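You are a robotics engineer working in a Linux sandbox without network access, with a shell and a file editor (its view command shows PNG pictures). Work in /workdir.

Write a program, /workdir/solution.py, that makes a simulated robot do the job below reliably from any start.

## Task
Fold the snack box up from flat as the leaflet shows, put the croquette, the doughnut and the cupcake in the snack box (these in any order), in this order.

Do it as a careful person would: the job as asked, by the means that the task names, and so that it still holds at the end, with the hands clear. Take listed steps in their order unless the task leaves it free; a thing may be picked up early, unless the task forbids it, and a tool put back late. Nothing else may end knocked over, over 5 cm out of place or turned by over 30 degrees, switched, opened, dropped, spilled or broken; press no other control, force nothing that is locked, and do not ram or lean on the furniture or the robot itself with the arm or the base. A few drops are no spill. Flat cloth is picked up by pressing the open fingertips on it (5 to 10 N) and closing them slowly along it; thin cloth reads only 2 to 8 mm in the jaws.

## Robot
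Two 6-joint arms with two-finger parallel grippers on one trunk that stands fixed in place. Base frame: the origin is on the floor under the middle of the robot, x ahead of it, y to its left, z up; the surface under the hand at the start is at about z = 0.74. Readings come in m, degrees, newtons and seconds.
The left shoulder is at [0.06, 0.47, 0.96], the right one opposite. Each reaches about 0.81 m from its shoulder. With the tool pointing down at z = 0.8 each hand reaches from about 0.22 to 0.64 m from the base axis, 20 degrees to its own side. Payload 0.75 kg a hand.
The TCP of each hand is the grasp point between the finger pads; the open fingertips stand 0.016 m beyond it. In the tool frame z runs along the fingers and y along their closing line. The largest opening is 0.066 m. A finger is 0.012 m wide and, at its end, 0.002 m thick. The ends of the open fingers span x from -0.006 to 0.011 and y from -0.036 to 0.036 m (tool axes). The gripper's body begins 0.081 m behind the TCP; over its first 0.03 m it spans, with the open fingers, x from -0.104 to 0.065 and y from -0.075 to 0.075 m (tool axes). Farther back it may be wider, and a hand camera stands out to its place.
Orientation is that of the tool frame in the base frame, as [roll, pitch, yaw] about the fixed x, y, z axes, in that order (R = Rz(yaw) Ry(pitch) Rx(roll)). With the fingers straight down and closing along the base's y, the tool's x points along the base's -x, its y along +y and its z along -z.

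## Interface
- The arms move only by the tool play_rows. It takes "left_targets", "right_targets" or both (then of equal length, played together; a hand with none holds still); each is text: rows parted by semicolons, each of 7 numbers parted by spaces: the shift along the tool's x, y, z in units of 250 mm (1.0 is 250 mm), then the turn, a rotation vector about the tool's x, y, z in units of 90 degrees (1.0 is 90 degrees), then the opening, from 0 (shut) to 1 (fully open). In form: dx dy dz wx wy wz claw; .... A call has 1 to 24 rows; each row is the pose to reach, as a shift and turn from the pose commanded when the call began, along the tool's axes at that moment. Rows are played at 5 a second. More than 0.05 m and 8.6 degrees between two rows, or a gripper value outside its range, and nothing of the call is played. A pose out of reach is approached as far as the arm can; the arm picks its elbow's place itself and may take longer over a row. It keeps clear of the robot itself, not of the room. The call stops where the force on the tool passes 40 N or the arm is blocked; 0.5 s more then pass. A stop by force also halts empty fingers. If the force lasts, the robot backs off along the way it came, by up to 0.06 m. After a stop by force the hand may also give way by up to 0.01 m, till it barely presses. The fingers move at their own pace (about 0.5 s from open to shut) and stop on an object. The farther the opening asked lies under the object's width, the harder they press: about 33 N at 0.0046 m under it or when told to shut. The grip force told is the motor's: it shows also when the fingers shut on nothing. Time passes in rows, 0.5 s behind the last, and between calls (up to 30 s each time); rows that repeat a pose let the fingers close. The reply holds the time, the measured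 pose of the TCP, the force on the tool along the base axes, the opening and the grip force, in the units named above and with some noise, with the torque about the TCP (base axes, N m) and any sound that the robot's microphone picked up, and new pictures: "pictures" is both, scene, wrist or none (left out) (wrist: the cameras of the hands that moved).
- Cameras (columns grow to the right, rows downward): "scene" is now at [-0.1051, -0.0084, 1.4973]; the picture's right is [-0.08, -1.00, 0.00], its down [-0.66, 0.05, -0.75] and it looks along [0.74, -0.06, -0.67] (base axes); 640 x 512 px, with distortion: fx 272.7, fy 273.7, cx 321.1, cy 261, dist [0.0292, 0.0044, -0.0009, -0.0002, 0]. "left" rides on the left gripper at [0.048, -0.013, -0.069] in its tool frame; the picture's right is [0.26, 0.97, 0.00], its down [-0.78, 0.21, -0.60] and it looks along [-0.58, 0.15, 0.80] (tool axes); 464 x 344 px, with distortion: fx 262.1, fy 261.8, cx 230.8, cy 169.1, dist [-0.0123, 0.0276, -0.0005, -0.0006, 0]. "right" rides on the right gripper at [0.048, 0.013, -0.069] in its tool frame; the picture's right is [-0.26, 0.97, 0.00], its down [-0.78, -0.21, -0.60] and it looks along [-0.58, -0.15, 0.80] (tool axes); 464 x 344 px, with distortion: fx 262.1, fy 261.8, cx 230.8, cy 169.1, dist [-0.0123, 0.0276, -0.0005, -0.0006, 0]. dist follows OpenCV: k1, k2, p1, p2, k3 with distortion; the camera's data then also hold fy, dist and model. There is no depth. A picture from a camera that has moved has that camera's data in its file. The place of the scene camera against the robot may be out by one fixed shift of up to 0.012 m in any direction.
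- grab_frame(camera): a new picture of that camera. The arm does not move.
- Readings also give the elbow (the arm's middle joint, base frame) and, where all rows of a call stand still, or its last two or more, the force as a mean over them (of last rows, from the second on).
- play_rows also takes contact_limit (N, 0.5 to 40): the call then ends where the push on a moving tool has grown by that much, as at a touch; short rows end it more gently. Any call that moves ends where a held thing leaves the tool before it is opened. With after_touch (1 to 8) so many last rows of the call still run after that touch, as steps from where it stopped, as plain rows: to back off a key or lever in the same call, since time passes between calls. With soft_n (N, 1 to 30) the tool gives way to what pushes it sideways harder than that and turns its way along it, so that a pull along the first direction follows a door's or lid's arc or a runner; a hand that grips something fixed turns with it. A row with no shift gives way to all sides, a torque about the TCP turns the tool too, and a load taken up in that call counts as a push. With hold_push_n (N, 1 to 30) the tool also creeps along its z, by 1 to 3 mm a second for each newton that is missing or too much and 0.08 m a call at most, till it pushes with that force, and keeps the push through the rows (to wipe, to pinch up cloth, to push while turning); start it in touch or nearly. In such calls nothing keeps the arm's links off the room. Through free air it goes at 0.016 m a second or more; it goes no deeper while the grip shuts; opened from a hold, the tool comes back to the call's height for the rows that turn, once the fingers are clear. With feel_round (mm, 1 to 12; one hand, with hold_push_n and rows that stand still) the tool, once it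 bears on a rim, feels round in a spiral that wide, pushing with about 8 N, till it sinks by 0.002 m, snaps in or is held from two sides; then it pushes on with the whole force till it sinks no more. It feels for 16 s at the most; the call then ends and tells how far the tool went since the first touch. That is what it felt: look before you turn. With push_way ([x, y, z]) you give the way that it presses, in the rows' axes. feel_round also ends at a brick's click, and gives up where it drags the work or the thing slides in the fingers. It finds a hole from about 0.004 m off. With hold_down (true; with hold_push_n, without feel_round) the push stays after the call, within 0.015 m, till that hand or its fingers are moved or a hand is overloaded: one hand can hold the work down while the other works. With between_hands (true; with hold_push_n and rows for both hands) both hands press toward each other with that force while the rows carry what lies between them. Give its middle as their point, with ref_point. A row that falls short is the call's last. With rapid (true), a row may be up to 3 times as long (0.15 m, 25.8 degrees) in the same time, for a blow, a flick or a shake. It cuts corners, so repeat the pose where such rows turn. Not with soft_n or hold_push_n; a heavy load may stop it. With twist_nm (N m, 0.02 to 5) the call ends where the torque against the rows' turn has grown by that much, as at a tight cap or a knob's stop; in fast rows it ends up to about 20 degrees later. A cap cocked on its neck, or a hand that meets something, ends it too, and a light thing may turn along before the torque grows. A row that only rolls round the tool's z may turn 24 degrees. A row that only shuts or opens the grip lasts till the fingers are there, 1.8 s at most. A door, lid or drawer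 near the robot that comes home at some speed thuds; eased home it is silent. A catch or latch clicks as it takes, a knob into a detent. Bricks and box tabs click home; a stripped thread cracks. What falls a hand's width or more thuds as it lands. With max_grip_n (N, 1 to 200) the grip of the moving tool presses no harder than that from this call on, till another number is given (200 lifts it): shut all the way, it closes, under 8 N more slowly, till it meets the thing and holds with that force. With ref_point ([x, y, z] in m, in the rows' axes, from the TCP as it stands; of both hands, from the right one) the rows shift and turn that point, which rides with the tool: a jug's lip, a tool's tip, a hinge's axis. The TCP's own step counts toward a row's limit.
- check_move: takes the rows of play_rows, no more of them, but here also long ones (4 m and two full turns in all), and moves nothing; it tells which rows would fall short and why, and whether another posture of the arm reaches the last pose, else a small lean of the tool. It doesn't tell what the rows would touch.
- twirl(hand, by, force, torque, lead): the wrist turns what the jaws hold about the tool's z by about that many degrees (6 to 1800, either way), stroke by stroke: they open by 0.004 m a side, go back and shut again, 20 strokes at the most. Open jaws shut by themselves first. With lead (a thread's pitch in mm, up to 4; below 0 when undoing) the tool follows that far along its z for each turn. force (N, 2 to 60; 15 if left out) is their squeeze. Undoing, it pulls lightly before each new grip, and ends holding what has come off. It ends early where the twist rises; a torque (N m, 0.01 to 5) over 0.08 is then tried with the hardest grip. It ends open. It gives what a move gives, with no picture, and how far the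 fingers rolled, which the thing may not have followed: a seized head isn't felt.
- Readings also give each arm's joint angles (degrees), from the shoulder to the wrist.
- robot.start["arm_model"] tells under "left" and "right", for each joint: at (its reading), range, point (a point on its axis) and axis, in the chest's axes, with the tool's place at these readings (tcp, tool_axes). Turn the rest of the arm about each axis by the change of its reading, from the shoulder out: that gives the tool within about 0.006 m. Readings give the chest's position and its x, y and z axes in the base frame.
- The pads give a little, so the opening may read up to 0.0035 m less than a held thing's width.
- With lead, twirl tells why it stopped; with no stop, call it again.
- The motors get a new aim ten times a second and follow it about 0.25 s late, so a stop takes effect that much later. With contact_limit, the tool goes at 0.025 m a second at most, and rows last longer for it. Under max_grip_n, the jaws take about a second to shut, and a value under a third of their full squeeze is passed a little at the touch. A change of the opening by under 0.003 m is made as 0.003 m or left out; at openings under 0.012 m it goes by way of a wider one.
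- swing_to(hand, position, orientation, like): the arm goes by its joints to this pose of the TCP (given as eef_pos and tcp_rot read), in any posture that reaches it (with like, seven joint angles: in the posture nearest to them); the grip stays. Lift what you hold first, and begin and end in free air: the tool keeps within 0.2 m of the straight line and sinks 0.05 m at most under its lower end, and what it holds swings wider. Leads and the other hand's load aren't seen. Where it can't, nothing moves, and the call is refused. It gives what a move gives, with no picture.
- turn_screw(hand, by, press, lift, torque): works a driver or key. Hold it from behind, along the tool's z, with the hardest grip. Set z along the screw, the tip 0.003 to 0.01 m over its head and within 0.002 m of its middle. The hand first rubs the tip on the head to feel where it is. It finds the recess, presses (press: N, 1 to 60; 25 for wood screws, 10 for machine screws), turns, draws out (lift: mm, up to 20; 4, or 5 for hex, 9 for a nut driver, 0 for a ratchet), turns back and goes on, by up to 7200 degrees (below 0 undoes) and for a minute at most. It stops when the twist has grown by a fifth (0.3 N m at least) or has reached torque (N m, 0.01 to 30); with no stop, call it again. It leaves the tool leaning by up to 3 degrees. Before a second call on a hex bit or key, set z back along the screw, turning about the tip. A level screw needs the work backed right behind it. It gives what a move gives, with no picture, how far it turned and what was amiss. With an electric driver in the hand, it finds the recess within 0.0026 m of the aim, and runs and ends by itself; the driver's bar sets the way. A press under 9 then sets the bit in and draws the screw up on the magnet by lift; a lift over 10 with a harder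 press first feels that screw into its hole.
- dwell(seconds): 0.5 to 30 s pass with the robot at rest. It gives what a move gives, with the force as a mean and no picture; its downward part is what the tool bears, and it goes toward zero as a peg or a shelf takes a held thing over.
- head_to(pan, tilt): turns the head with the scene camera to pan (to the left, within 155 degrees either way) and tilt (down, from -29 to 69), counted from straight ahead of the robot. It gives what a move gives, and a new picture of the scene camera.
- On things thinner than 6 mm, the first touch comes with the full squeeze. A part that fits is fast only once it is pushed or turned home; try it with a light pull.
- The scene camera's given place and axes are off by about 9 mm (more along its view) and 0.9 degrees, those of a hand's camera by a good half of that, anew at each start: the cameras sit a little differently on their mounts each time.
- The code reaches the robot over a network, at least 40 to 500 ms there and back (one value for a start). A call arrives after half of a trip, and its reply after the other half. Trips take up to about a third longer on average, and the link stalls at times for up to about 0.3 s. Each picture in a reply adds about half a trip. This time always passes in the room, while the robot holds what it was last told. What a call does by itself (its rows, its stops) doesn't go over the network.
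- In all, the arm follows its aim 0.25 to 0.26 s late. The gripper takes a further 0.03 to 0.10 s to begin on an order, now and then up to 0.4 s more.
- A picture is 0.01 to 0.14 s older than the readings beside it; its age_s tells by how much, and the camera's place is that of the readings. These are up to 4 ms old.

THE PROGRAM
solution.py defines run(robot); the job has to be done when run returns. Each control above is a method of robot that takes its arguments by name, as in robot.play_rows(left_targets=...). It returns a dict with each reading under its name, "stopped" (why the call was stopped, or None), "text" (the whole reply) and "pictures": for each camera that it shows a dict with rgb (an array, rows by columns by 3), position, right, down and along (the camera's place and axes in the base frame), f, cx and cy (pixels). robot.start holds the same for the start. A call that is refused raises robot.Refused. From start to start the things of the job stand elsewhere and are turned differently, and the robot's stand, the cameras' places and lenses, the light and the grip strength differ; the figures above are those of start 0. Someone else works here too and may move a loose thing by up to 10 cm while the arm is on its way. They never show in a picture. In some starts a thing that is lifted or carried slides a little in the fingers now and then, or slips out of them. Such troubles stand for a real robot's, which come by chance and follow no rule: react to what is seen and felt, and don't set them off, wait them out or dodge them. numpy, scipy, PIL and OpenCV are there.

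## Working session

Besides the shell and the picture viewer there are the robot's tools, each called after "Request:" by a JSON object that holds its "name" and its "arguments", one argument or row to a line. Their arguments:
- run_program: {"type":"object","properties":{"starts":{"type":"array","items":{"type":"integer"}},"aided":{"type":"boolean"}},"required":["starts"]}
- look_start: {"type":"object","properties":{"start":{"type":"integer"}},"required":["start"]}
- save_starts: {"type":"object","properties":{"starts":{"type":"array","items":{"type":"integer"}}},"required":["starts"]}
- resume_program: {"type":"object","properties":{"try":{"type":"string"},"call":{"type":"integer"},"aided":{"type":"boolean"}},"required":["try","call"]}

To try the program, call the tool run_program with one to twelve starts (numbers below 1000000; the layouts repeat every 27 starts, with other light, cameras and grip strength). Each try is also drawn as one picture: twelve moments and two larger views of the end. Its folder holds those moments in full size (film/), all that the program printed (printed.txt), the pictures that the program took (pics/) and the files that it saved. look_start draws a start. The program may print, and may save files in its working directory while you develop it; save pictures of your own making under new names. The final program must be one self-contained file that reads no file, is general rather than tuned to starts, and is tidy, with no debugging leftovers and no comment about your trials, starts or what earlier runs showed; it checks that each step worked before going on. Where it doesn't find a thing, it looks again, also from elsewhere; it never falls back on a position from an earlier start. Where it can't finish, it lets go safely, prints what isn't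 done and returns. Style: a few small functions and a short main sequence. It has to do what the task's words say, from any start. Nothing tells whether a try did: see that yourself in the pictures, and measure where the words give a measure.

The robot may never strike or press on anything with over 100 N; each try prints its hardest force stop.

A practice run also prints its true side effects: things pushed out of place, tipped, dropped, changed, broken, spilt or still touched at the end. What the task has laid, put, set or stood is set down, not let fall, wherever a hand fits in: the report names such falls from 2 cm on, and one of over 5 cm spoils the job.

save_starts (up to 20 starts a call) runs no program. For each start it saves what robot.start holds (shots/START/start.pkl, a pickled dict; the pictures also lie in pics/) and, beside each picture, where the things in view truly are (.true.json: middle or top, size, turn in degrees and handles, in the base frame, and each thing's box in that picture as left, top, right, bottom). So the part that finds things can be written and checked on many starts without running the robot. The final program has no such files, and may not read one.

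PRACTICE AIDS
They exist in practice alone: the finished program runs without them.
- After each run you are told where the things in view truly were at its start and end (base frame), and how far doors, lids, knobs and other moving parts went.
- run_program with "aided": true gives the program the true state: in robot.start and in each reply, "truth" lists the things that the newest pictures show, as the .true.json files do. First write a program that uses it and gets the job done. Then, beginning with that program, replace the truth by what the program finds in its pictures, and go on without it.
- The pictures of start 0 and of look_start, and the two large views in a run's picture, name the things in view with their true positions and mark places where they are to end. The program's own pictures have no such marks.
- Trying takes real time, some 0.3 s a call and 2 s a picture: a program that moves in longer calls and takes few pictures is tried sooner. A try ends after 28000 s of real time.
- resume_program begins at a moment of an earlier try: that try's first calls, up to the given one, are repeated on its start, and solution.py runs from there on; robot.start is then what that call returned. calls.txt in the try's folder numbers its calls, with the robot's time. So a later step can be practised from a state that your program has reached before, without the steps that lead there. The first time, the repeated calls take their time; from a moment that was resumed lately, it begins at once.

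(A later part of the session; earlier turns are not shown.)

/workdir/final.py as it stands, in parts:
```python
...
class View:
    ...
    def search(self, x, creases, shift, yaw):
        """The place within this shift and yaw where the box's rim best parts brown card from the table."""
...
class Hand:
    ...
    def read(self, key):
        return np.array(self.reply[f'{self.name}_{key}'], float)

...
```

```bash
cd /workdir; cp -r src src_098; cat > v/press.py <<'E'
import glob,re,sys
import numpy as np
rows=[]
for d in sorted(glob.glob('runs/[01]*_start*')):
    run=int(d.split('/')[1][:3])
    if run<int(sys.argv[1]): continue
    try: L=[l for l in open(d+'/log.txt').read().split('\n') if l.startswith('#')]
    except: continue
    def g(l):
        w=l.split(); h=w[3][0]; p=list(map(int,re.findall(r'-?\d+',l.split('[')[1].split(']')[0]))); F=list(map(int,re.findall(r'-?\d+',l.split('[')[2].split(']')[0])))
        b=re.search(r'\[(\d+) (-?\d+) y',l); s=re.search(r' s'+h+r'(\d+)',l); k=1 if h=='l' else -1
        return dict(h=h,out=(p[1]-int(b[2]))*k,z=p[2],F=F,Fo=F[1]*k,s=int(s[1]) if s else -1,box=int(b[2])*k)
    sq=pin=None
    for i,l in enumerate(L):
        f=l.split()[2].split(':')[0]
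        if f=='squeeze_flap': sq=pin=g(l)
        if f=='stroke_flap': pin=g(l)
        if f=='press_flap' and L[i-1].split()[2].startswith('settle') and sq:
            a,b,c=g(L[i-1]),g(l),g(L[i+1])
            rows.append((a['out']-sq['out'],f"{d.split('/')[1].replace('_start','.')} {a['h']} squeeze out{sq['out']} Fo{sq['Fo']:+d} | pinch {pin['out']-sq['out']:+d} Fo{pin['Fo']:+d} box{a['box']-pin['box']:+d} | above {a['out']-sq['out']:+d} z{a['z']} | pressed {b['out']-sq['out']:+d} z{b['z']} F{b['F'][2]} s{a['s']}>{b['s']}>{c['s']}"))
for r in sorted(rows,key=lambda r:(r[1].split()[1],r[0])): print(r[1])
E
python3 v/press.py 88
```

```text
094.1045 l squeeze out98 Fo+0 | pinch +0 Fo+8 box+1 | above -4 z75 | pressed -6 z68 F18 s92>94>94
094.1046 l squeeze out96 Fo-1 | pinch -1 Fo+8 box+1 | above -4 z76 | pressed -6 z67 F20 s92>94>94
094.1045 l squeeze out98 Fo+0 | pinch +0 Fo+8 box+1 | above -1 z76 | pressed -2 z68 F18 s92>92>92
094.1036 l squeeze out93 Fo+0 | pinch -1 Fo+6 box+0 | above +0 z68 | pressed -1 z66 F19 s79>91>91
094.1044 l squeeze out95 Fo-1 | pinch +0 Fo+6 box+0 | above +0 z74 | pressed -1 z66 F19 s81>88>88
097.1056 l squeeze out94 Fo+1 | pinch +0 Fo+1 box+0 | above +0 z75 | pressed -1 z66 F18 s81>87>87
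089.1026 l squeeze out94 Fo+0 | pinch +1 Fo+5 box+0 | above +1 z70 | pressed +0 z70 F18 s92>92>92
089.1029 l squeeze out94 Fo+7 | pinch +0 Fo+7 box+0 | above +1 z67 | pressed -1 z66 F19 s81>88>88
089.1030 l squeeze out94 Fo-1 | pinch +0 Fo+3 box+0 | above +1 z77 | pressed -2 z68 F19 s82>84>84
089.1032 l squeeze out93 Fo+0 | pinch +0 Fo+7 box+0 | above +1 z75 | pressed -1 z66 F19 s80>87>87
094.1046 l squeeze out96 Fo-1 | pinch -1 Fo+8 box+0 | above +1 z75 | pressed -2 z67 F22 s92>92>92
096.1050 l squeeze out96 Fo+1 | pinch +0 Fo+5 box-1 | above +1 z69 | pressed -1 z66 F19 s82>90>90
096.1055 l squeeze out87 Fo+1 | pinch +0 Fo+1 box-1 | above +1 z73 | pressed +0 z65 F17 s80>93>93
089.1027 l squeeze out99 Fo+4 | pinch +0 Fo+5 box+0 | above +2 z69 | pressed -2 z68 F20 s81>81>82
089.1033 l squeeze out92 Fo+0 | pinch +0 Fo+4 box-1 | above +2 z77 | pressed -1 z68 F21 s82>85>85
096.1056 l squeeze out94 Fo+0 | pinch +0 Fo+0 box+0 | above +2 z74 | pressed -2 z66 F19 s81>86>86
089.1028 l squeeze out87 Fo+0 | pinch +0 Fo+0 box-1 | above +3 z70 | pressed +1 z65 F19 s82>90>90
089.1031 l squeeze out96 Fo+0 | pinch +0 Fo+0 box+0 | above +3 z77 | pressed -1 z68 F22 s82>82>82
094.1045 l squeeze out98 Fo+0 | pinch +0 Fo+8 box+1 | above +4 z76 | pressed +2 z68 F19 s92>92>92
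094.1046 l squeeze out96 Fo-1 | pinch -1 Fo+8 box+1 | above +4 z75 | pressed +1 z67 F21 s92>92>92
097.1056 r squeeze out102 Fo-4 | pinch -2 Fo+8 box+8 | above -4 z70 | pressed -6 z68 F17 s80>87>87
096.1056 r squeeze out102 Fo+2 | pinch -2 Fo+12 box+2 | above -3 z74 | pressed -6 z68 F17 s79>81>82
097.1056 r squeeze out102 Fo-4 | pinch -2 Fo+8 box+1 | above -3 z81 | pressed -11 z58 F7 s80>80>80
088.1002 r squeeze out102 Fo-4 | pinch -2 Fo+9 box+0 | above -1 z77 | pressed -4 z68 F19 s81>91>90
089.1030 r squeeze out93 Fo+4 | pinch -1 Fo+7 box+0 | above +0 z67 | pressed -5 z64 F18 s81>86>86
094.1045 r squeeze out96 Fo+1 | pinch +0 Fo+13 box+0 | above +0 z69 | pressed -1 z69 F18 s82>82>82
089.1028 r squeeze out102 Fo-2 | pinch +0 Fo+13 box-1 | above +2 z79 | pressed -4 z70 F20 s81>90>91
089.1032 r squeeze out99 Fo+0 | pinch -1 Fo+6 box+1 | above +2 z71 | pressed -6 z66 F18 s84>90>90
089.1033 r squeeze out88 Fo+5 | pinch +0 Fo+5 box+0 | above +2 z81 | pressed +0 z68 F19 s81>89>89
094.1044 r squeeze out88 Fo+4 | pinch +0 Fo+5 box+0 | above +2 z67 | pressed +1 z63 F19 s92>92>92
096.1050 r squeeze out88 Fo+5 | pinch -1 Fo+8 box-1 | above +2 z75 | pressed -2 z67 F19 s81>88>88
096.1055 r squeeze out102 Fo-5 | pinch +0 Fo+12 box+0 | above +2 z77 | pressed -6 z70 F16 s80>94>94
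089.1029 r squeeze out101 Fo+9 | pinch +1 Fo+9 box+0 | above +3 z75 | pressed -1 z68 F20 s81>81>81
089.1031 r squeeze out94 Fo-2 | pinch +0 Fo-2 box+0 | above +3 z71 | pressed -5 z67 F19 s82>90>90
094.1036 r squeeze out91 Fo-4 | pinch +0 Fo-4 box-1 | above +3 z70 | pressed -3 z68 F18 s81>83>83
094.1046 r squeeze out96 Fo-2 | pinch +0 Fo-2 box-1 | above +3 z83 | pressed +0 z69 F20 s83>90>90
089.1027 r squeeze out94 Fo+5 | pinch +0 Fo+11 box+0 | above +4 z70 | pressed -4 z65 F20 s81>81>81
089.1026 r squeeze out92 Fo+0 | pinch +0 Fo+0 box+0 | above +5 z74 | pressed +0 z69 F20 s82>90>90
```

```bash
cd /workdir && cmp final_098.py solution.py && echo same && wc -l solution.py && ls -d */ | head -50 && ls runs 2>/dev/null | tail -3; grep -n "open(\|pickle\|truth\|start0\|debug" solution.py | head
```

```text
same
1353 solution.py
__pycache__/
parts/
parts_old62/
parts_old63/
pics/
runs/
shots/
src/
src_076/
src_089/
src_093/
src_095/
src_098/
start0/
v/
098_start1068
098_start1069
098_start1083
```

```bash
cd /workdir && cat s.sh; cat v/unaided.py; find . -maxdepth 3 -path '*098*' | head -30
```

```text
# s.sh RUN : one line per start: held/true wall angles, clicks, retries, stops
for r in runs/$1_start*; do echo -n "$(basename $r | sed s/_start/./): "; grep "held [0-9]" $r/out.txt | awk '{printf "%.0f/%.0f ",$2,$4}'; echo -n "clicks $(grep -o click $r/log.txt | wc -l) thud $(grep -o thud $r/log.txt | wc -l) ears $(grep -c sweep_ear\ # $r/out.txt) rolls $(grep -c roll_flap\ # $r/out.txt) reach $(grep -c 'out of reach' $r/log.txt) "; grep "force on\|pinch_wall.* 0.0\|roll_flap.* 0.0\|squeeze_flap.* 0.0\|FAILED\|CRASH" $r/out.txt | sed 's/ \[.*//; s/ [lr]\[.*//' | tr -s ' ' | tr '\n' ';'; grep -h "look#" $r/log.txt | sed 's/.*look#\([0-9]*\).* q\([0-9.]*\).*/\1 \2/' | awk '$2<0.73{printf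 " q%s:%s",$1,$2}'; echo; done
import sys,glob
for run in sys.argv[1:]:
  for d in sorted(glob.glob(f'/workdir/runs/{run}_start*')): print(d.split('/')[-1], open(d+'/printed.txt').read().strip().replace('\n',' | '))
./final_098.py
./src_098
./src_098/c_hand.py
./src_098/d_walls.py
./src_098/b_pictures.py
./src_098/e_ends.py
./src_098/f_food.py
./src_098/a_model.py
./runs/070_start13/ck_098.pkl
./runs/098_start1058
./runs/098_start1058/film
./runs/098_start1058/calls.txt
./runs/098_start1058/solution.py
./runs/098_start1058/printed.txt
./runs/098_start1058/pics
./runs/098_start1058/film.png
./runs/098_start1062
./runs/098_start1062/film
./runs/098_start1062/calls.txt
./runs/098_start1062/solution.py
./runs/098_start1062/printed.txt
./runs/098_start1062/pics
./runs/098_start1062/film.png
./runs/098_start1060
./runs/098_start1060/film
./runs/098_start1060/calls.txt
./runs/098_start1060/solution.py
./runs/098_start1060/printed.txt
./runs/098_start1060/pics
./runs/098_start1060/film.png
```

View /workdir/runs/098_start1083/film.png

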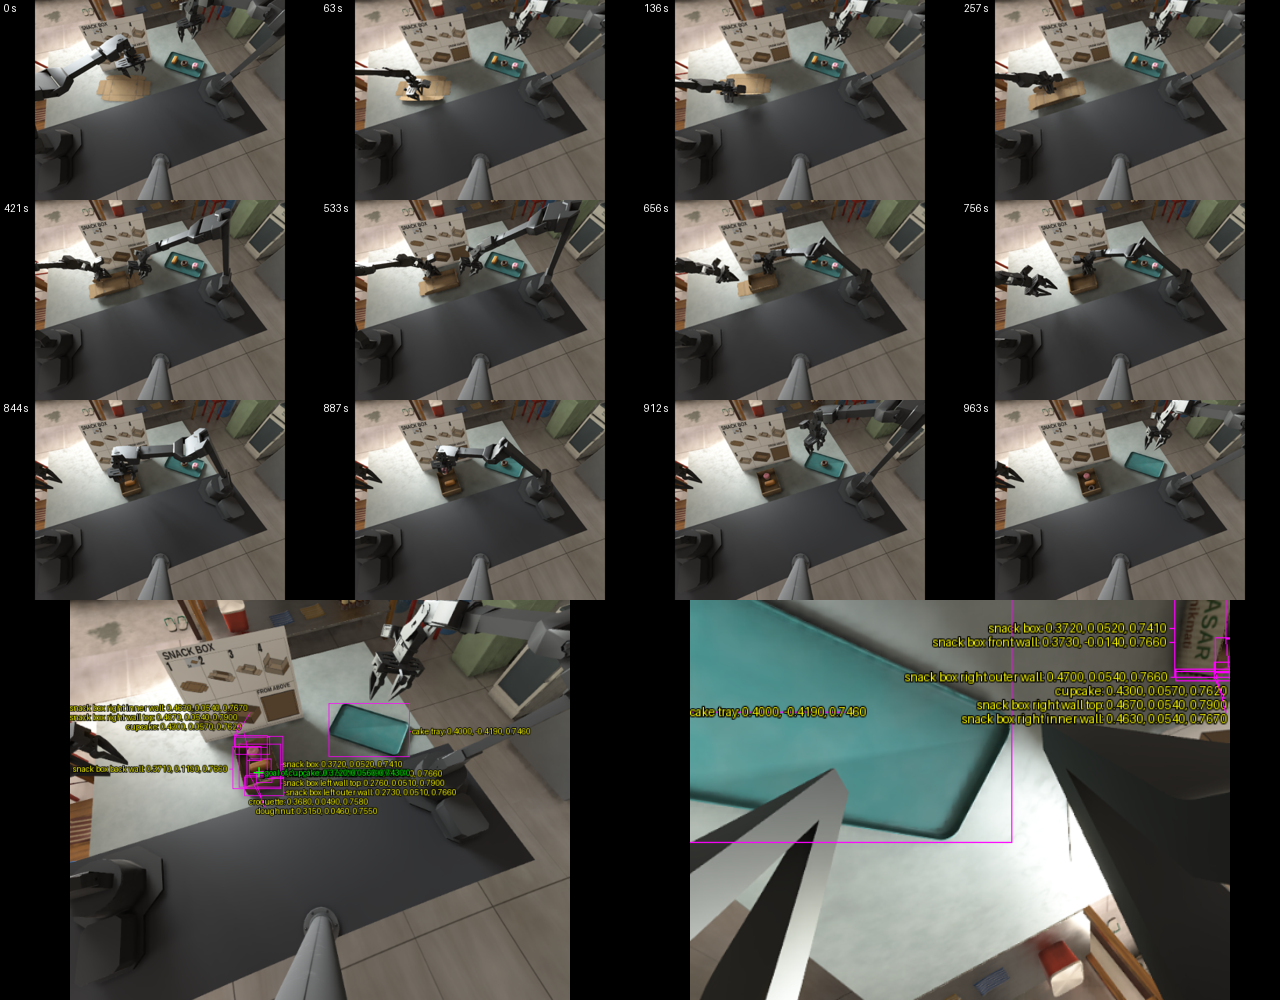

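```bash
cd /workdir && python3 v/unaided.py 098; for d in runs/098_*; do cmp $d/solution.py solution.py || echo diff $d; done; cat solution.py | sed -n 1,460p
```

```text
098_start1058 The box is folded and the food is in it.
098_start1059 The box is folded and the food is in it.
098_start1060 The box is folded and the food is in it.
098_start1061 The box is folded and the food is in it.
098_start1062 The box is folded and the food is in it.
098_start1064 The box is folded and the food is in it.
098_start1065 The box is folded and the food is in it.
098_start1066 The box is folded and the food is in it.
098_start1067 The box is folded and the food is in it.
098_start1068 The box is folded and the food is in it.
098_start1069 The box is folded and the food is in it.
098_start1083 The box is folded and the food is in it.
"""Folds the snack box up from its flat blank and packs the croquette, the cupcake and the doughnut into it.

The box is measured by fitting a model of its panels to the edges in the pictures, the food by its colour and
shape. Lengths are in metres and angles in degrees. The box's axes are 'far' (across it) and 'left' (along it);
a 'side' of 1 or -1 picks the far or near long wall, and each hand folds the end that lies on its own side.
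"""
import contextlib
import re

import cv2
import numpy as np
from scipy.spatial.transform import Rotation

X, Y, UP = np.eye(3)
LEVEL = X + Y
SIDES = (1, -1)
TABLE = 0.74
JAWS = 0.066
STAY = (None, None, None)


class Failed(Exception):
    """A step that could not be done."""


# ---------------------------------------------------------------- geometry

def length(v):
    return np.linalg.norm(v, axis=-1)


def unit(v):
    return np.asarray(v, float) / length(v)[..., None]


def cos(deg):
    return np.cos(np.radians(deg))


def sin(deg):
    return np.sin(np.radians(deg))


def rotation(vector):
    return Rotation.from_rotvec(np.radians(vector)).as_matrix()


def turn(axis, deg):
    return rotation(unit(axis) * deg)


def turn_between(A, B):
    return np.degrees(Rotation.from_matrix(A.T @ B).as_rotvec())


def arc(origin, first, second, deg, radius):
    return origin + (first * cos(deg) + second * sin(deg)) * radius


def down(bulge, *leans):
    """Tool axes with the fingers down and the gripper's back toward bulge; each (way, degrees) leans the tips."""
    R = np.column_stack([-bulge, np.cross(UP, bulge), -UP])
    for way, deg in leans:
        R = turn(np.cross(-UP, way), deg) @ R
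    return R


def tip(R, claw=0, toward=None):
    """From the TCP to a fingertip: of open jaws, the one that lies toward the given way."""
    side = 0 if toward is None else np.sign(R[:, 1] @ toward)
    return R @ [0.004, side * claw * JAWS / 2, 0.016]


def tip_at(point, R, claw=0, toward=None):
    return point - tip(R, claw, toward), R, claw


# ---------------------------------------------------------------- the box

def outline(*millimetres):
    """A panel's corners, away from its crease and along it, given those of one half."""
    return np.array([*millimetres, *[(r, -t) for r, t in millimetres[::-1]]]) / 1000


HALF_WIDTH, HALF_LENGTH, HALF_CARD, WALL_HEIGHT, EAR_CREASE = 0.0664, 0.0982, 0.0015, 0.0484, 0.095
BASE = outline((-98.2, 66.4), (98.2, 66.4))
WALL = outline((0, 94.5), (48, 94.5))
EAR = np.array([(3, 0), (3, 57.3), (5.8, 60.4), (30.2, 60.4), (43.8, 37.1), (46.8, 0)]) / 1000
FLAP = {'outer': outline((0, 68.3), (48, 68.3)), 'strip': outline((0, 65), (7, 65)),
        'inner': outline((0, 64.3), (45.7, 61.7))}
FLAT = {**{(name, s): 0.0 for name in ('wall', *FLAP) for s in SIDES},
        **{('ear', s, end): 0.0 for s in SIDES for end in SIDES}}
SLOT_RIM = ([(0.089 + 0.0022 * s, t, -s, 0) for s in SIDES for t in (0.027, 0.035, 0.043)]
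            + [(0.089, 0.0348 + 0.0137 * s, 0, -s) for s in SIDES * 2])
SLOTS = np.vstack([np.multiply(SLOT_RIM, [end, s, end, s]) for end in SIDES for s in SIDES])


class Box:
    """What is known of the box: its x, y and yaw, the angles of its creases and where the food lies in it."""

    def __init__(self, place, creases=FLAT):
        self.place, self.creases, self.inside = np.array(place, float), dict(creases), {}

    @property
    def centre(self):
        return np.r_[self.place[:2], TABLE]

    @property
    def far(self):
        return turn(UP, self.place[2]) @ X

    @property
    def left(self):
        return turn(UP, self.place[2]) @ Y

    @property
    def rigid(self):
        """Whether a locked end holds the long walls upright."""
        return any(self.creases['inner', end] > 90 for end in SIDES)

    def covers(self, points, margin):
        across, along = (np.abs((points - self.centre) @ axis) for axis in (self.far, self.left))
        return (across < HALF_WIDTH + margin) & (along < HALF_LENGTH + margin)


def flap_state(end, *angles):
    return {(name, end): deg for name, deg in zip(FLAP, (*angles, 0, 0))}


def panels(creases):
    """Each panel's origin, axis away from its crease, second axis and outline, in the box's frame."""
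    found = {('base',): (UP * HALF_CARD, Y, X, BASE)}
    for s in SIDES:
        origin, deg = X * s * HALF_WIDTH + UP * HALF_CARD, creases['wall', s]
        rising, inward = arc(0, X * s, UP, deg, 1), arc(0, UP, -X * s, deg, 1)
        found['wall', s] = origin, rising, Y, WALL
        for end in SIDES:
            along = arc(0, Y * end, inward, creases['ear', s, end], 1)
            found['ear', s, end] = origin + Y * end * EAR_CREASE, rising, along, EAR
        origin, deg = Y * s * HALF_LENGTH + UP * HALF_CARD, 0
        for name, shape in FLAP.items():
            deg += creases[name, s]
            found[name, s] = origin, arc(0, Y * s, UP, deg, 1), X, shape
            origin = arc(origin, Y * s, UP, deg, shape[1, 0])
    return found


def outline_points(name, shape):
    """Points round a panel, with their outward directions; the long creases, which hardly show, are left out."""
    rows = []
    for a, b in zip(shape, np.roll(shape, -1, 0)):
        count, outward = int(length(b - a) / 0.006), unit(b - a)[::-1] * [1, -1]
        outward *= np.sign(outward @ (a - shape.mean(0)))
        rows += [[*(a + (b - a) * (i + 0.5) / count), *outward] for i in range(count)]
    rows = np.array(rows)
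    if name == 'base':
        return np.vstack([SLOTS, rows[(abs(rows[:, 3]) < 0.5) | (abs(rows[:, 0]) > 0.07)]])
    return rows[(rows[:, 2] > -0.5) | (abs(rows[:, 1]) > 0.07)] if name == 'wall' else rows


OUTLINES = {key: outline_points(key[0], panel[3]) for key, panel in panels(FLAT).items()}


def edges(creases):
    """The outline points of all panels (the slots' first), their outward directions and their tangents."""
    parts = []
    for key, (origin, first, second, _) in panels(creases).items():
        rows = OUTLINES[key]
        parts.append([origin + rows[:, :2] @ [first, second], rows[:, 2:] @ [first, second],
                      rows[:, 2:] @ [-second, first]])
    parts[0][0][:len(SLOTS), 2] += HALF_CARD
    return np.concatenate(parts, axis=1)


def first_hit(creases, eye, points):
    """How far along each ray from the eye (1 at its point) the box is first met."""
    nearest, rays = np.full(len(points), np.inf), points - eye
    for origin, first, second, shape in panels(creases).values():
        normal, side = np.cross(first, second), np.roll(shape, -1, 0) - shape
        t = ((origin - eye) @ normal) / (rays @ normal + 1e-12)
        hit = (eye + rays * t[:, None] - origin) @ np.array([first, second]).T
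        left = side[:, 0] * (hit[:, 1:] - shape[:, 1]) - side[:, 1] * (hit[:, :1] - shape[:, 0])
        nearest = np.where(((left > 0).all(1) | (left < 0).all(1)) & (t > 0), np.minimum(nearest, t), nearest)
    return nearest


# ---------------------------------------------------------------- pictures

FINGER_EDGES = np.array([[(9.1, 33, 16), (-1.1, 33, 16)], [(9.1, 33.1, 16), (15.3, 47.4, -16)],
                         [(-1.1, 33, 16), (-17.9, 37.1, -34)]]) / 1000
FINGER_HULL = np.array([(x, y, z) for z, xs, thick in ((16, (-1, 9), 2), (-40, (-20, 21), 27), (-62, (-28, 24), 38))
                        for x in xs for y in (0, thick)]) / 1000


def camera(pic):
    axes = Rotation.from_matrix(np.column_stack([pic['right'], pic['down'], pic['along']])).as_matrix()
    return np.array(pic['position'], float), axes


def pixels(pic, points):
    """Where points given in the camera's frame show in its picture."""
    x, y = np.moveaxis(points[..., :2] / np.maximum(points[..., 2:], 1e-3), -1, 0)
    k1, k2, p1, p2, k3 = pic['dist']
    r = np.minimum(x * x + y * y, 3)
    gain = 1 + r * (k1 + r * (k2 + r * k3))
    return np.stack([pic['f'] * (x * gain + 2 * p1 * x * y + p2 * (r + 2 * x * x)) + pic['cx'],
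                     pic['fy'] * (y * gain + p1 * (r + 2 * y * y) + 2 * p2 * x * y) + pic['cy']], -1)


def tints(pic):
    """How pink, how brown and how bright each pixel is, on log scales."""
    red, green, blue = cv2.split(np.log(cv2.GaussianBlur(pic['rgb'].astype('f4'), (0, 0), 0.8) + 10))
    return cv2.merge([red - 2 * green + blue, red - blue, (red + green + blue) / 3])


def sample(image, uv, outside=0):
    places = np.clip(uv, -99, 9999).reshape(len(uv), -1, 2).astype('f4')
    return cv2.remap(image, places, None, cv2.INTER_LINEAR, borderValue=outside).reshape(uv.shape[:-1])


def grid(steps, dimensions):
    return np.stack(np.meshgrid(*[steps] * dimensions, *[[0.0]] * (3 - dimensions)), -1)


def edge_normals(project, points, tangents):
    uv = project(points)
    return uv, unit(project(points + tangents * 1e-4) - uv)[:, ::-1] * [1, -1]


def contrast(image, uv, normals, gap):
    return np.nan_to_num(sample(image, uv - normals * gap, np.nan) - sample(image, uv + normals * gap, np.nan))


def contrast_across(image, uv, normals, offsets, gap):
    return contrast(image, uv[:, None] + offsets[:, None] * normals[:, None], normals[:, None], gap)


def find_edges(image, uv, normals, reach, signed):
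    """The strongest step in the image across each point: where it lies and how strong it is."""
    offsets = np.arange(-reach, reach + 1.0)
    steps = contrast_across(image, uv, normals, offsets, 1.5)
    steps = (steps if signed else np.abs(steps)) * (1 - 0.3 * (offsets / reach) ** 2)
    best = np.clip(steps.argmax(1), 1, len(offsets) - 2)
    before, peak, after = (steps[np.arange(len(uv)), best + i] for i in (-1, 0, 1))
    shift = offsets[best] + np.clip((before - after) / (2 * np.minimum(before - 2 * peak + after, -1e-6)), -1, 1)
    return uv + shift[:, None] * normals, peak


def robust_fit(residual, x, mean, sigma, scale, rounds):
    """Gauss-Newton steps that discount outliers and keep x near a prior."""
    for _ in range(rounds):
        r = residual(x)
        J = np.array([(residual(x + step * 1e-3) - r) * 1e3 for step in np.diag(sigma)]).T
        weight = 1 / (1 + (r / scale) ** 2) / max(scale, 2) ** 2
        curvature = J.T @ (J * weight[:, None]) + np.eye(len(x))
        x = x - sigma * np.linalg.solve(curvature, J.T @ (weight * r) + (x - mean) / sigma)
    return x


def calibrate(pic, p, R):
    """A hand camera's true place and axes in the tool frame, from the edges of the open fingers."""
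    eye, axes = camera(pic)
    eye, axes, grey = R.T @ (eye - p), R.T @ axes, tints(pic)[..., 2].copy()
    ends = np.vstack([FINGER_EDGES, FINGER_EDGES * [1, -1, 1]])
    points = np.vstack([ends[:, 0] * (1 - t) + ends[:, 1] * t for t in np.linspace(0.12, 0.88, 12)])
    tangents = np.tile(ends[:, 1] - ends[:, 0], (12, 1)) * 30

    def project(x, points):
        return pixels(pic, (points - eye - x[:3]) @ axes @ rotation(x[3:]))

    normals = edge_normals(lambda q: project(np.zeros(6), q), points, tangents)[1]
    shifts = grid(np.linspace(-0.015, 0.015, 31), 3).reshape(-1, 3)
    steps = contrast(cv2.GaussianBlur(grey, (0, 0), 1.2), project(np.zeros(6), points - shifts[:, None]), normals, 1.5)
    x = np.r_[shifts[np.minimum(np.abs(steps), 0.15).sum(1).argmax()], 0, 0, 0]
    for reach in (6, 4, 3):
        uv, normals = edge_normals(lambda q: project(x, q), points, tangents)
        found, strength = find_edges(grey, uv, normals, reach, False)
        x = robust_fit(lambda y: ((project(y, points) - found) * normals).sum(1) * (strength > 0.06),
                       x, 0, np.repeat([0.005, 0.344], 3), reach / 4, 3)
    return eye + x[:3], axes @ rotation(x[3:])


class View:
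    """A picture from a hand at (p, R), or from the head, which has no opening. Blobs are balls that hide things.

    A fit x holds the box's x, y and yaw, how much the camera is higher and turned than read, then crease angles.
    """

    def __init__(self, pic, p, R, mount, opening=None, blobs=()):
        self.pic, self.p, self.R, self.mount, self.opening, self.blobs = pic, p, R, mount, opening, blobs
        self.tints = tints(pic)
        _, self.brown, self.grey = cv2.split(self.tints)
        fingers = np.zeros(self.grey.shape, 'u1')
        for side in () if opening is None else SIDES:
            corners = pixels(pic, ((FINGER_HULL + Y * opening / 2) * [1, side, 1] - mount[0]) @ mount[1])
            cv2.fillConvexPoly(fingers, cv2.convexHull(corners.astype('i4')), 1)
        self.fingers = cv2.dilate(fingers, np.ones((11, 11))).astype('f4')
        glare = (cv2.GaussianBlur(pic['rgb'][..., 0], (0, 0), 3) > 251) & (self.brown > 0.03)
        self.hidden = self.fingers + glare

    def eye(self, x):
        """The camera's place and axes in the box's frame."""
        back, R = turn(UP, -x[2]), rotation(x[4:7]) @ self.R
        return back @ (self.p + UP * x[3] + R @ self.mount[0] - [x[0], x[1], TABLE]), back @ R @ self.mount[1]

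    def project(self, x, points):
        eye, axes = self.eye(x)
        return pixels(self.pic, (points - eye) @ axes)

    def clear(self, uv):
        return sample(self.hidden, uv, 1) == 0

    def rim(self, x, creases):
        """The outline points' pixels and outward normals, and which of them show against the table or a slot."""
        (eye, axes), (points, outward, tangents) = self.eye(x), edges(creases)
        uv, normals = edge_normals(lambda q: self.project(x, q), points, tangents)
        normals *= np.sign((normals * (self.project(x, points + outward * 1e-4) - uv)).sum(1))[:, None]
        rays = points - eye
        seen = (rays @ axes[:, 2] > 0.04) & self.clear(uv - 4 * normals) & self.clear(uv)
        for centre, radius in self.blobs:
            centre = turn(UP, -x[2]) @ (centre - [x[0], x[1], TABLE]) - eye
            seen &= length(rays * np.clip(rays @ centre / length(rays) ** 2, 0, 1)[:, None] - centre) > radius
        silhouette = np.zeros(self.grey.shape, 'u1')
        for origin, first, second, shape in panels(creases).values():
            corners = self.project(x, origin + shape @ [first, second])
            cv2.fillConvexPoly(silhouette, (corners * 16).astype('i4'), 1, shift=4)
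        rim = sample(silhouette.astype('f4'), uv + 1.8 * normals) < 0.5
        empty = [creases['inner', end] < 90 for end in np.sign(SLOTS[:, 0])]
        rim[:len(SLOTS)] = (first_hit(creases, eye, points[:len(SLOTS)]) > 0.99) & empty
        return uv, normals, seen & rim

    def search(self, x, creases, shift, yaw):
        """The place within this shift and yaw where the box's rim best parts brown card from the table."""
        _, normals, rim = self.rim(x, creases)
        points, brown, best = edges(creases)[0][rim], cv2.GaussianBlur(self.brown, (0, 0), 3), (-1, x)
        count = 2 * int(shift / 0.016 / length(self.eye(x)[0])) + 1
        shifts = grid(np.linspace(-shift, shift, count), 2).reshape(-1, 3)
        for deg in np.linspace(-yaw, yaw, 2 * int(yaw / 2.5) + 1) if rim.any() else ():
            y = x + np.eye(len(x))[2] * deg
            uv = self.project(y, points + (shifts @ turn(UP, y[2]))[:, None])
            score = (np.clip(contrast(brown, uv, normals[rim], 7), 0, 0.5) * self.clear(uv)).sum(1)
            if score.max() > best[0]:
                y[:3] += shifts[score.argmax()]
                best = score.max(), y
        return best[1]

    def refine(self, x, creases, mean, sigma, reaches):
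        """Pulls the rim onto the edges near it; returns the fit and the share of the rim that met one."""
        def residual(y):
            return ((self.project(y, edges(creases(y))[0][use]) - found[use]) * normals[use]).sum(1)

        slots = slice(len(SLOTS))
        for reach in reaches:
            uv, normals, rim = self.rim(x, creases(x))
            if rim.sum() < 25:
                return x, 0
            found, strength = find_edges(self.brown, uv, normals, reach, True)
            found[slots], strength[slots] = find_edges(self.grey, uv[slots], normals[slots], reach, True)
            use = rim & (strength > max(0.06, 0.3 * np.percentile(strength[rim], 75))) & self.clear(found)
            x = robust_fit(residual, x, mean, sigma, reach / 3, 2)
        return x, (np.abs(residual(x)) < 1.8).sum() / rim.sum()

    def ear_angle(self, x, creases, ear):
        """The angle at which the ear's cut edge shows as a line across the box's end, or 0 if it doesn't."""
        rows, angles, scores = OUTLINES[ear][(OUTLINES[ear][:, :2] > [0.02, 0.012]).all(1)], np.arange(56, 121, 2), []
        for deg in angles:
            folded = {**creases, ear: deg}
            origin, first, second, _ = panels(folded)[ear]
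            points = origin + rows[:, :2] @ [first, second]
            uv, normals = edge_normals(lambda q: self.project(x, q), points, rows[:, 2:] @ [second, -first])
            seen = (first_hit(folded, self.eye(x)[0], points) > 0.98) & self.clear(uv)
            steps = np.abs(contrast_across(self.grey, uv, normals, np.linspace(-3, 3, 13), 1)).max(1)
            scores.append(np.minimum(steps[seen], 0.2).sum() / (seen.sum() + 2))
        weights = np.maximum(np.array(scores) - 0.85 * max(scores), 0)
        return np.average(angles, weights=weights) if max(scores) > 0.125 else 0


def head_view(reply, hands=()):
    pic = reply['pictures']['scene']
    eye, axes = camera(pic)
    return View(pic, eye, np.eye(3), (np.zeros(3), axes), blobs=[blob for hand in hands for blob in hand.blobs()])


def fit_box(view, box, free, shift, yaw):
    """Fits the box's place and its free creases to a view; returns the fit, all creases and the matched share.

    A fit can catch on wrong edges, so a poor one is begun anew with the camera tilted a little differently.
    """
    def creases(x):
        return {**box.creases, **dict(zip(free, x[7:]))}

    tilt, reaches = (0.4, (6, 4, 3, 2)) if view.opening is None else (2.5, (16, 10, 6, 4, 3))
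    sigma = np.array([0.02, 0.02, 10, 0.006, tilt, tilt, 0.01] + [15] * len(free))
    scatter = np.array([0, 0, 3, 0.003, 0.8 * tilt, 0.8 * tilt, 0] + [4.5] * len(free))
    x = mean = np.r_[view.search(np.r_[box.place, 0, 0, 0, 0], box.creases, shift, yaw), [box.creases[f] for f in free]]
    best_merit, best, best_share, noise = -1, x, 0, np.random.default_rng(0)
    for attempt in range(16):
        x, share = view.refine(x, creases, mean, sigma, reaches)
        merit = share - 0.005 * (((x - mean) / sigma)[3:] ** 2).sum()
        if merit > best_merit:
            best_merit, best, best_share = merit, x, share
        if best_share > 0.93 or attempt > 2 and best_share < 0.4:
            break
        x = (mean if attempt % 2 else best) + noise.normal(size=len(x)) * scatter * (attempt > 0)
        x = view.search(x, creases(x), 0.03, 5)
    return best, creases(best), best_share


def best_fit(view, box, free, guesses, shift, yaw):
    """Where the box doesn't look as expected, tries other guesses of its creases too."""
    fits = [fit_box(view, box, free, shift, yaw)]
    if fits[0][2] < 0.85:
        fits += [fit_box(view, Box(box.place, {**box.creases, **guess}), free, shift, yaw) for guess in guesses]
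    return max(fits, key=lambda fit: fit[2])


# ---------------------------------------------------------------- hands

class Hand:
    """One arm. Its aim is the commanded (position, axes, claw); rise and twist correct its readings.

    Both hands share the reply, which always holds the newest readings and the count of clicks heard.
    """

    def __init__(self, robot, name, reply):
        self.robot, self.name, self.reply = robot, name, reply
        self.side = 1 if name == 'left' else -1
        self.shoulder = np.array([0.06, 0.47 * self.side, 0.96])
        self.rise, self.twist, self.spin, self.tilts = 0.0, np.eye(3), 0.0, [np.zeros(3)]
        self.load = None
        self.aim = (*self.pose, 1.0)
        self.mount = calibrate(robot.start['pictures'][name], *self.read_pose)

    def read(self, key):
        return np.array(self.reply[f'{self.name}_{key}'], float)

    @property
    def read_pose(self):
        return self.read('eef_pos'), Rotation.from_euler('xyz', self.read('tcp_rot'), degrees=True).as_matrix()

    @property
    def pose(self):
        p, R = self.read_pose
        return p + UP * self.rise, self.twist @ R

    @property
    def gap(self):
        return float(self.read('opening'))

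    @property
    def clicks(self):
        return self.reply.get('clicks', 0)

    @property
    def usual_twist(self):
        return turn(UP, self.spin) @ rotation(np.median(self.tilts, 0))

    def note(self, reply):
        self.reply.update(reply, clicks=self.clicks + reply['text'].count('click'))
```

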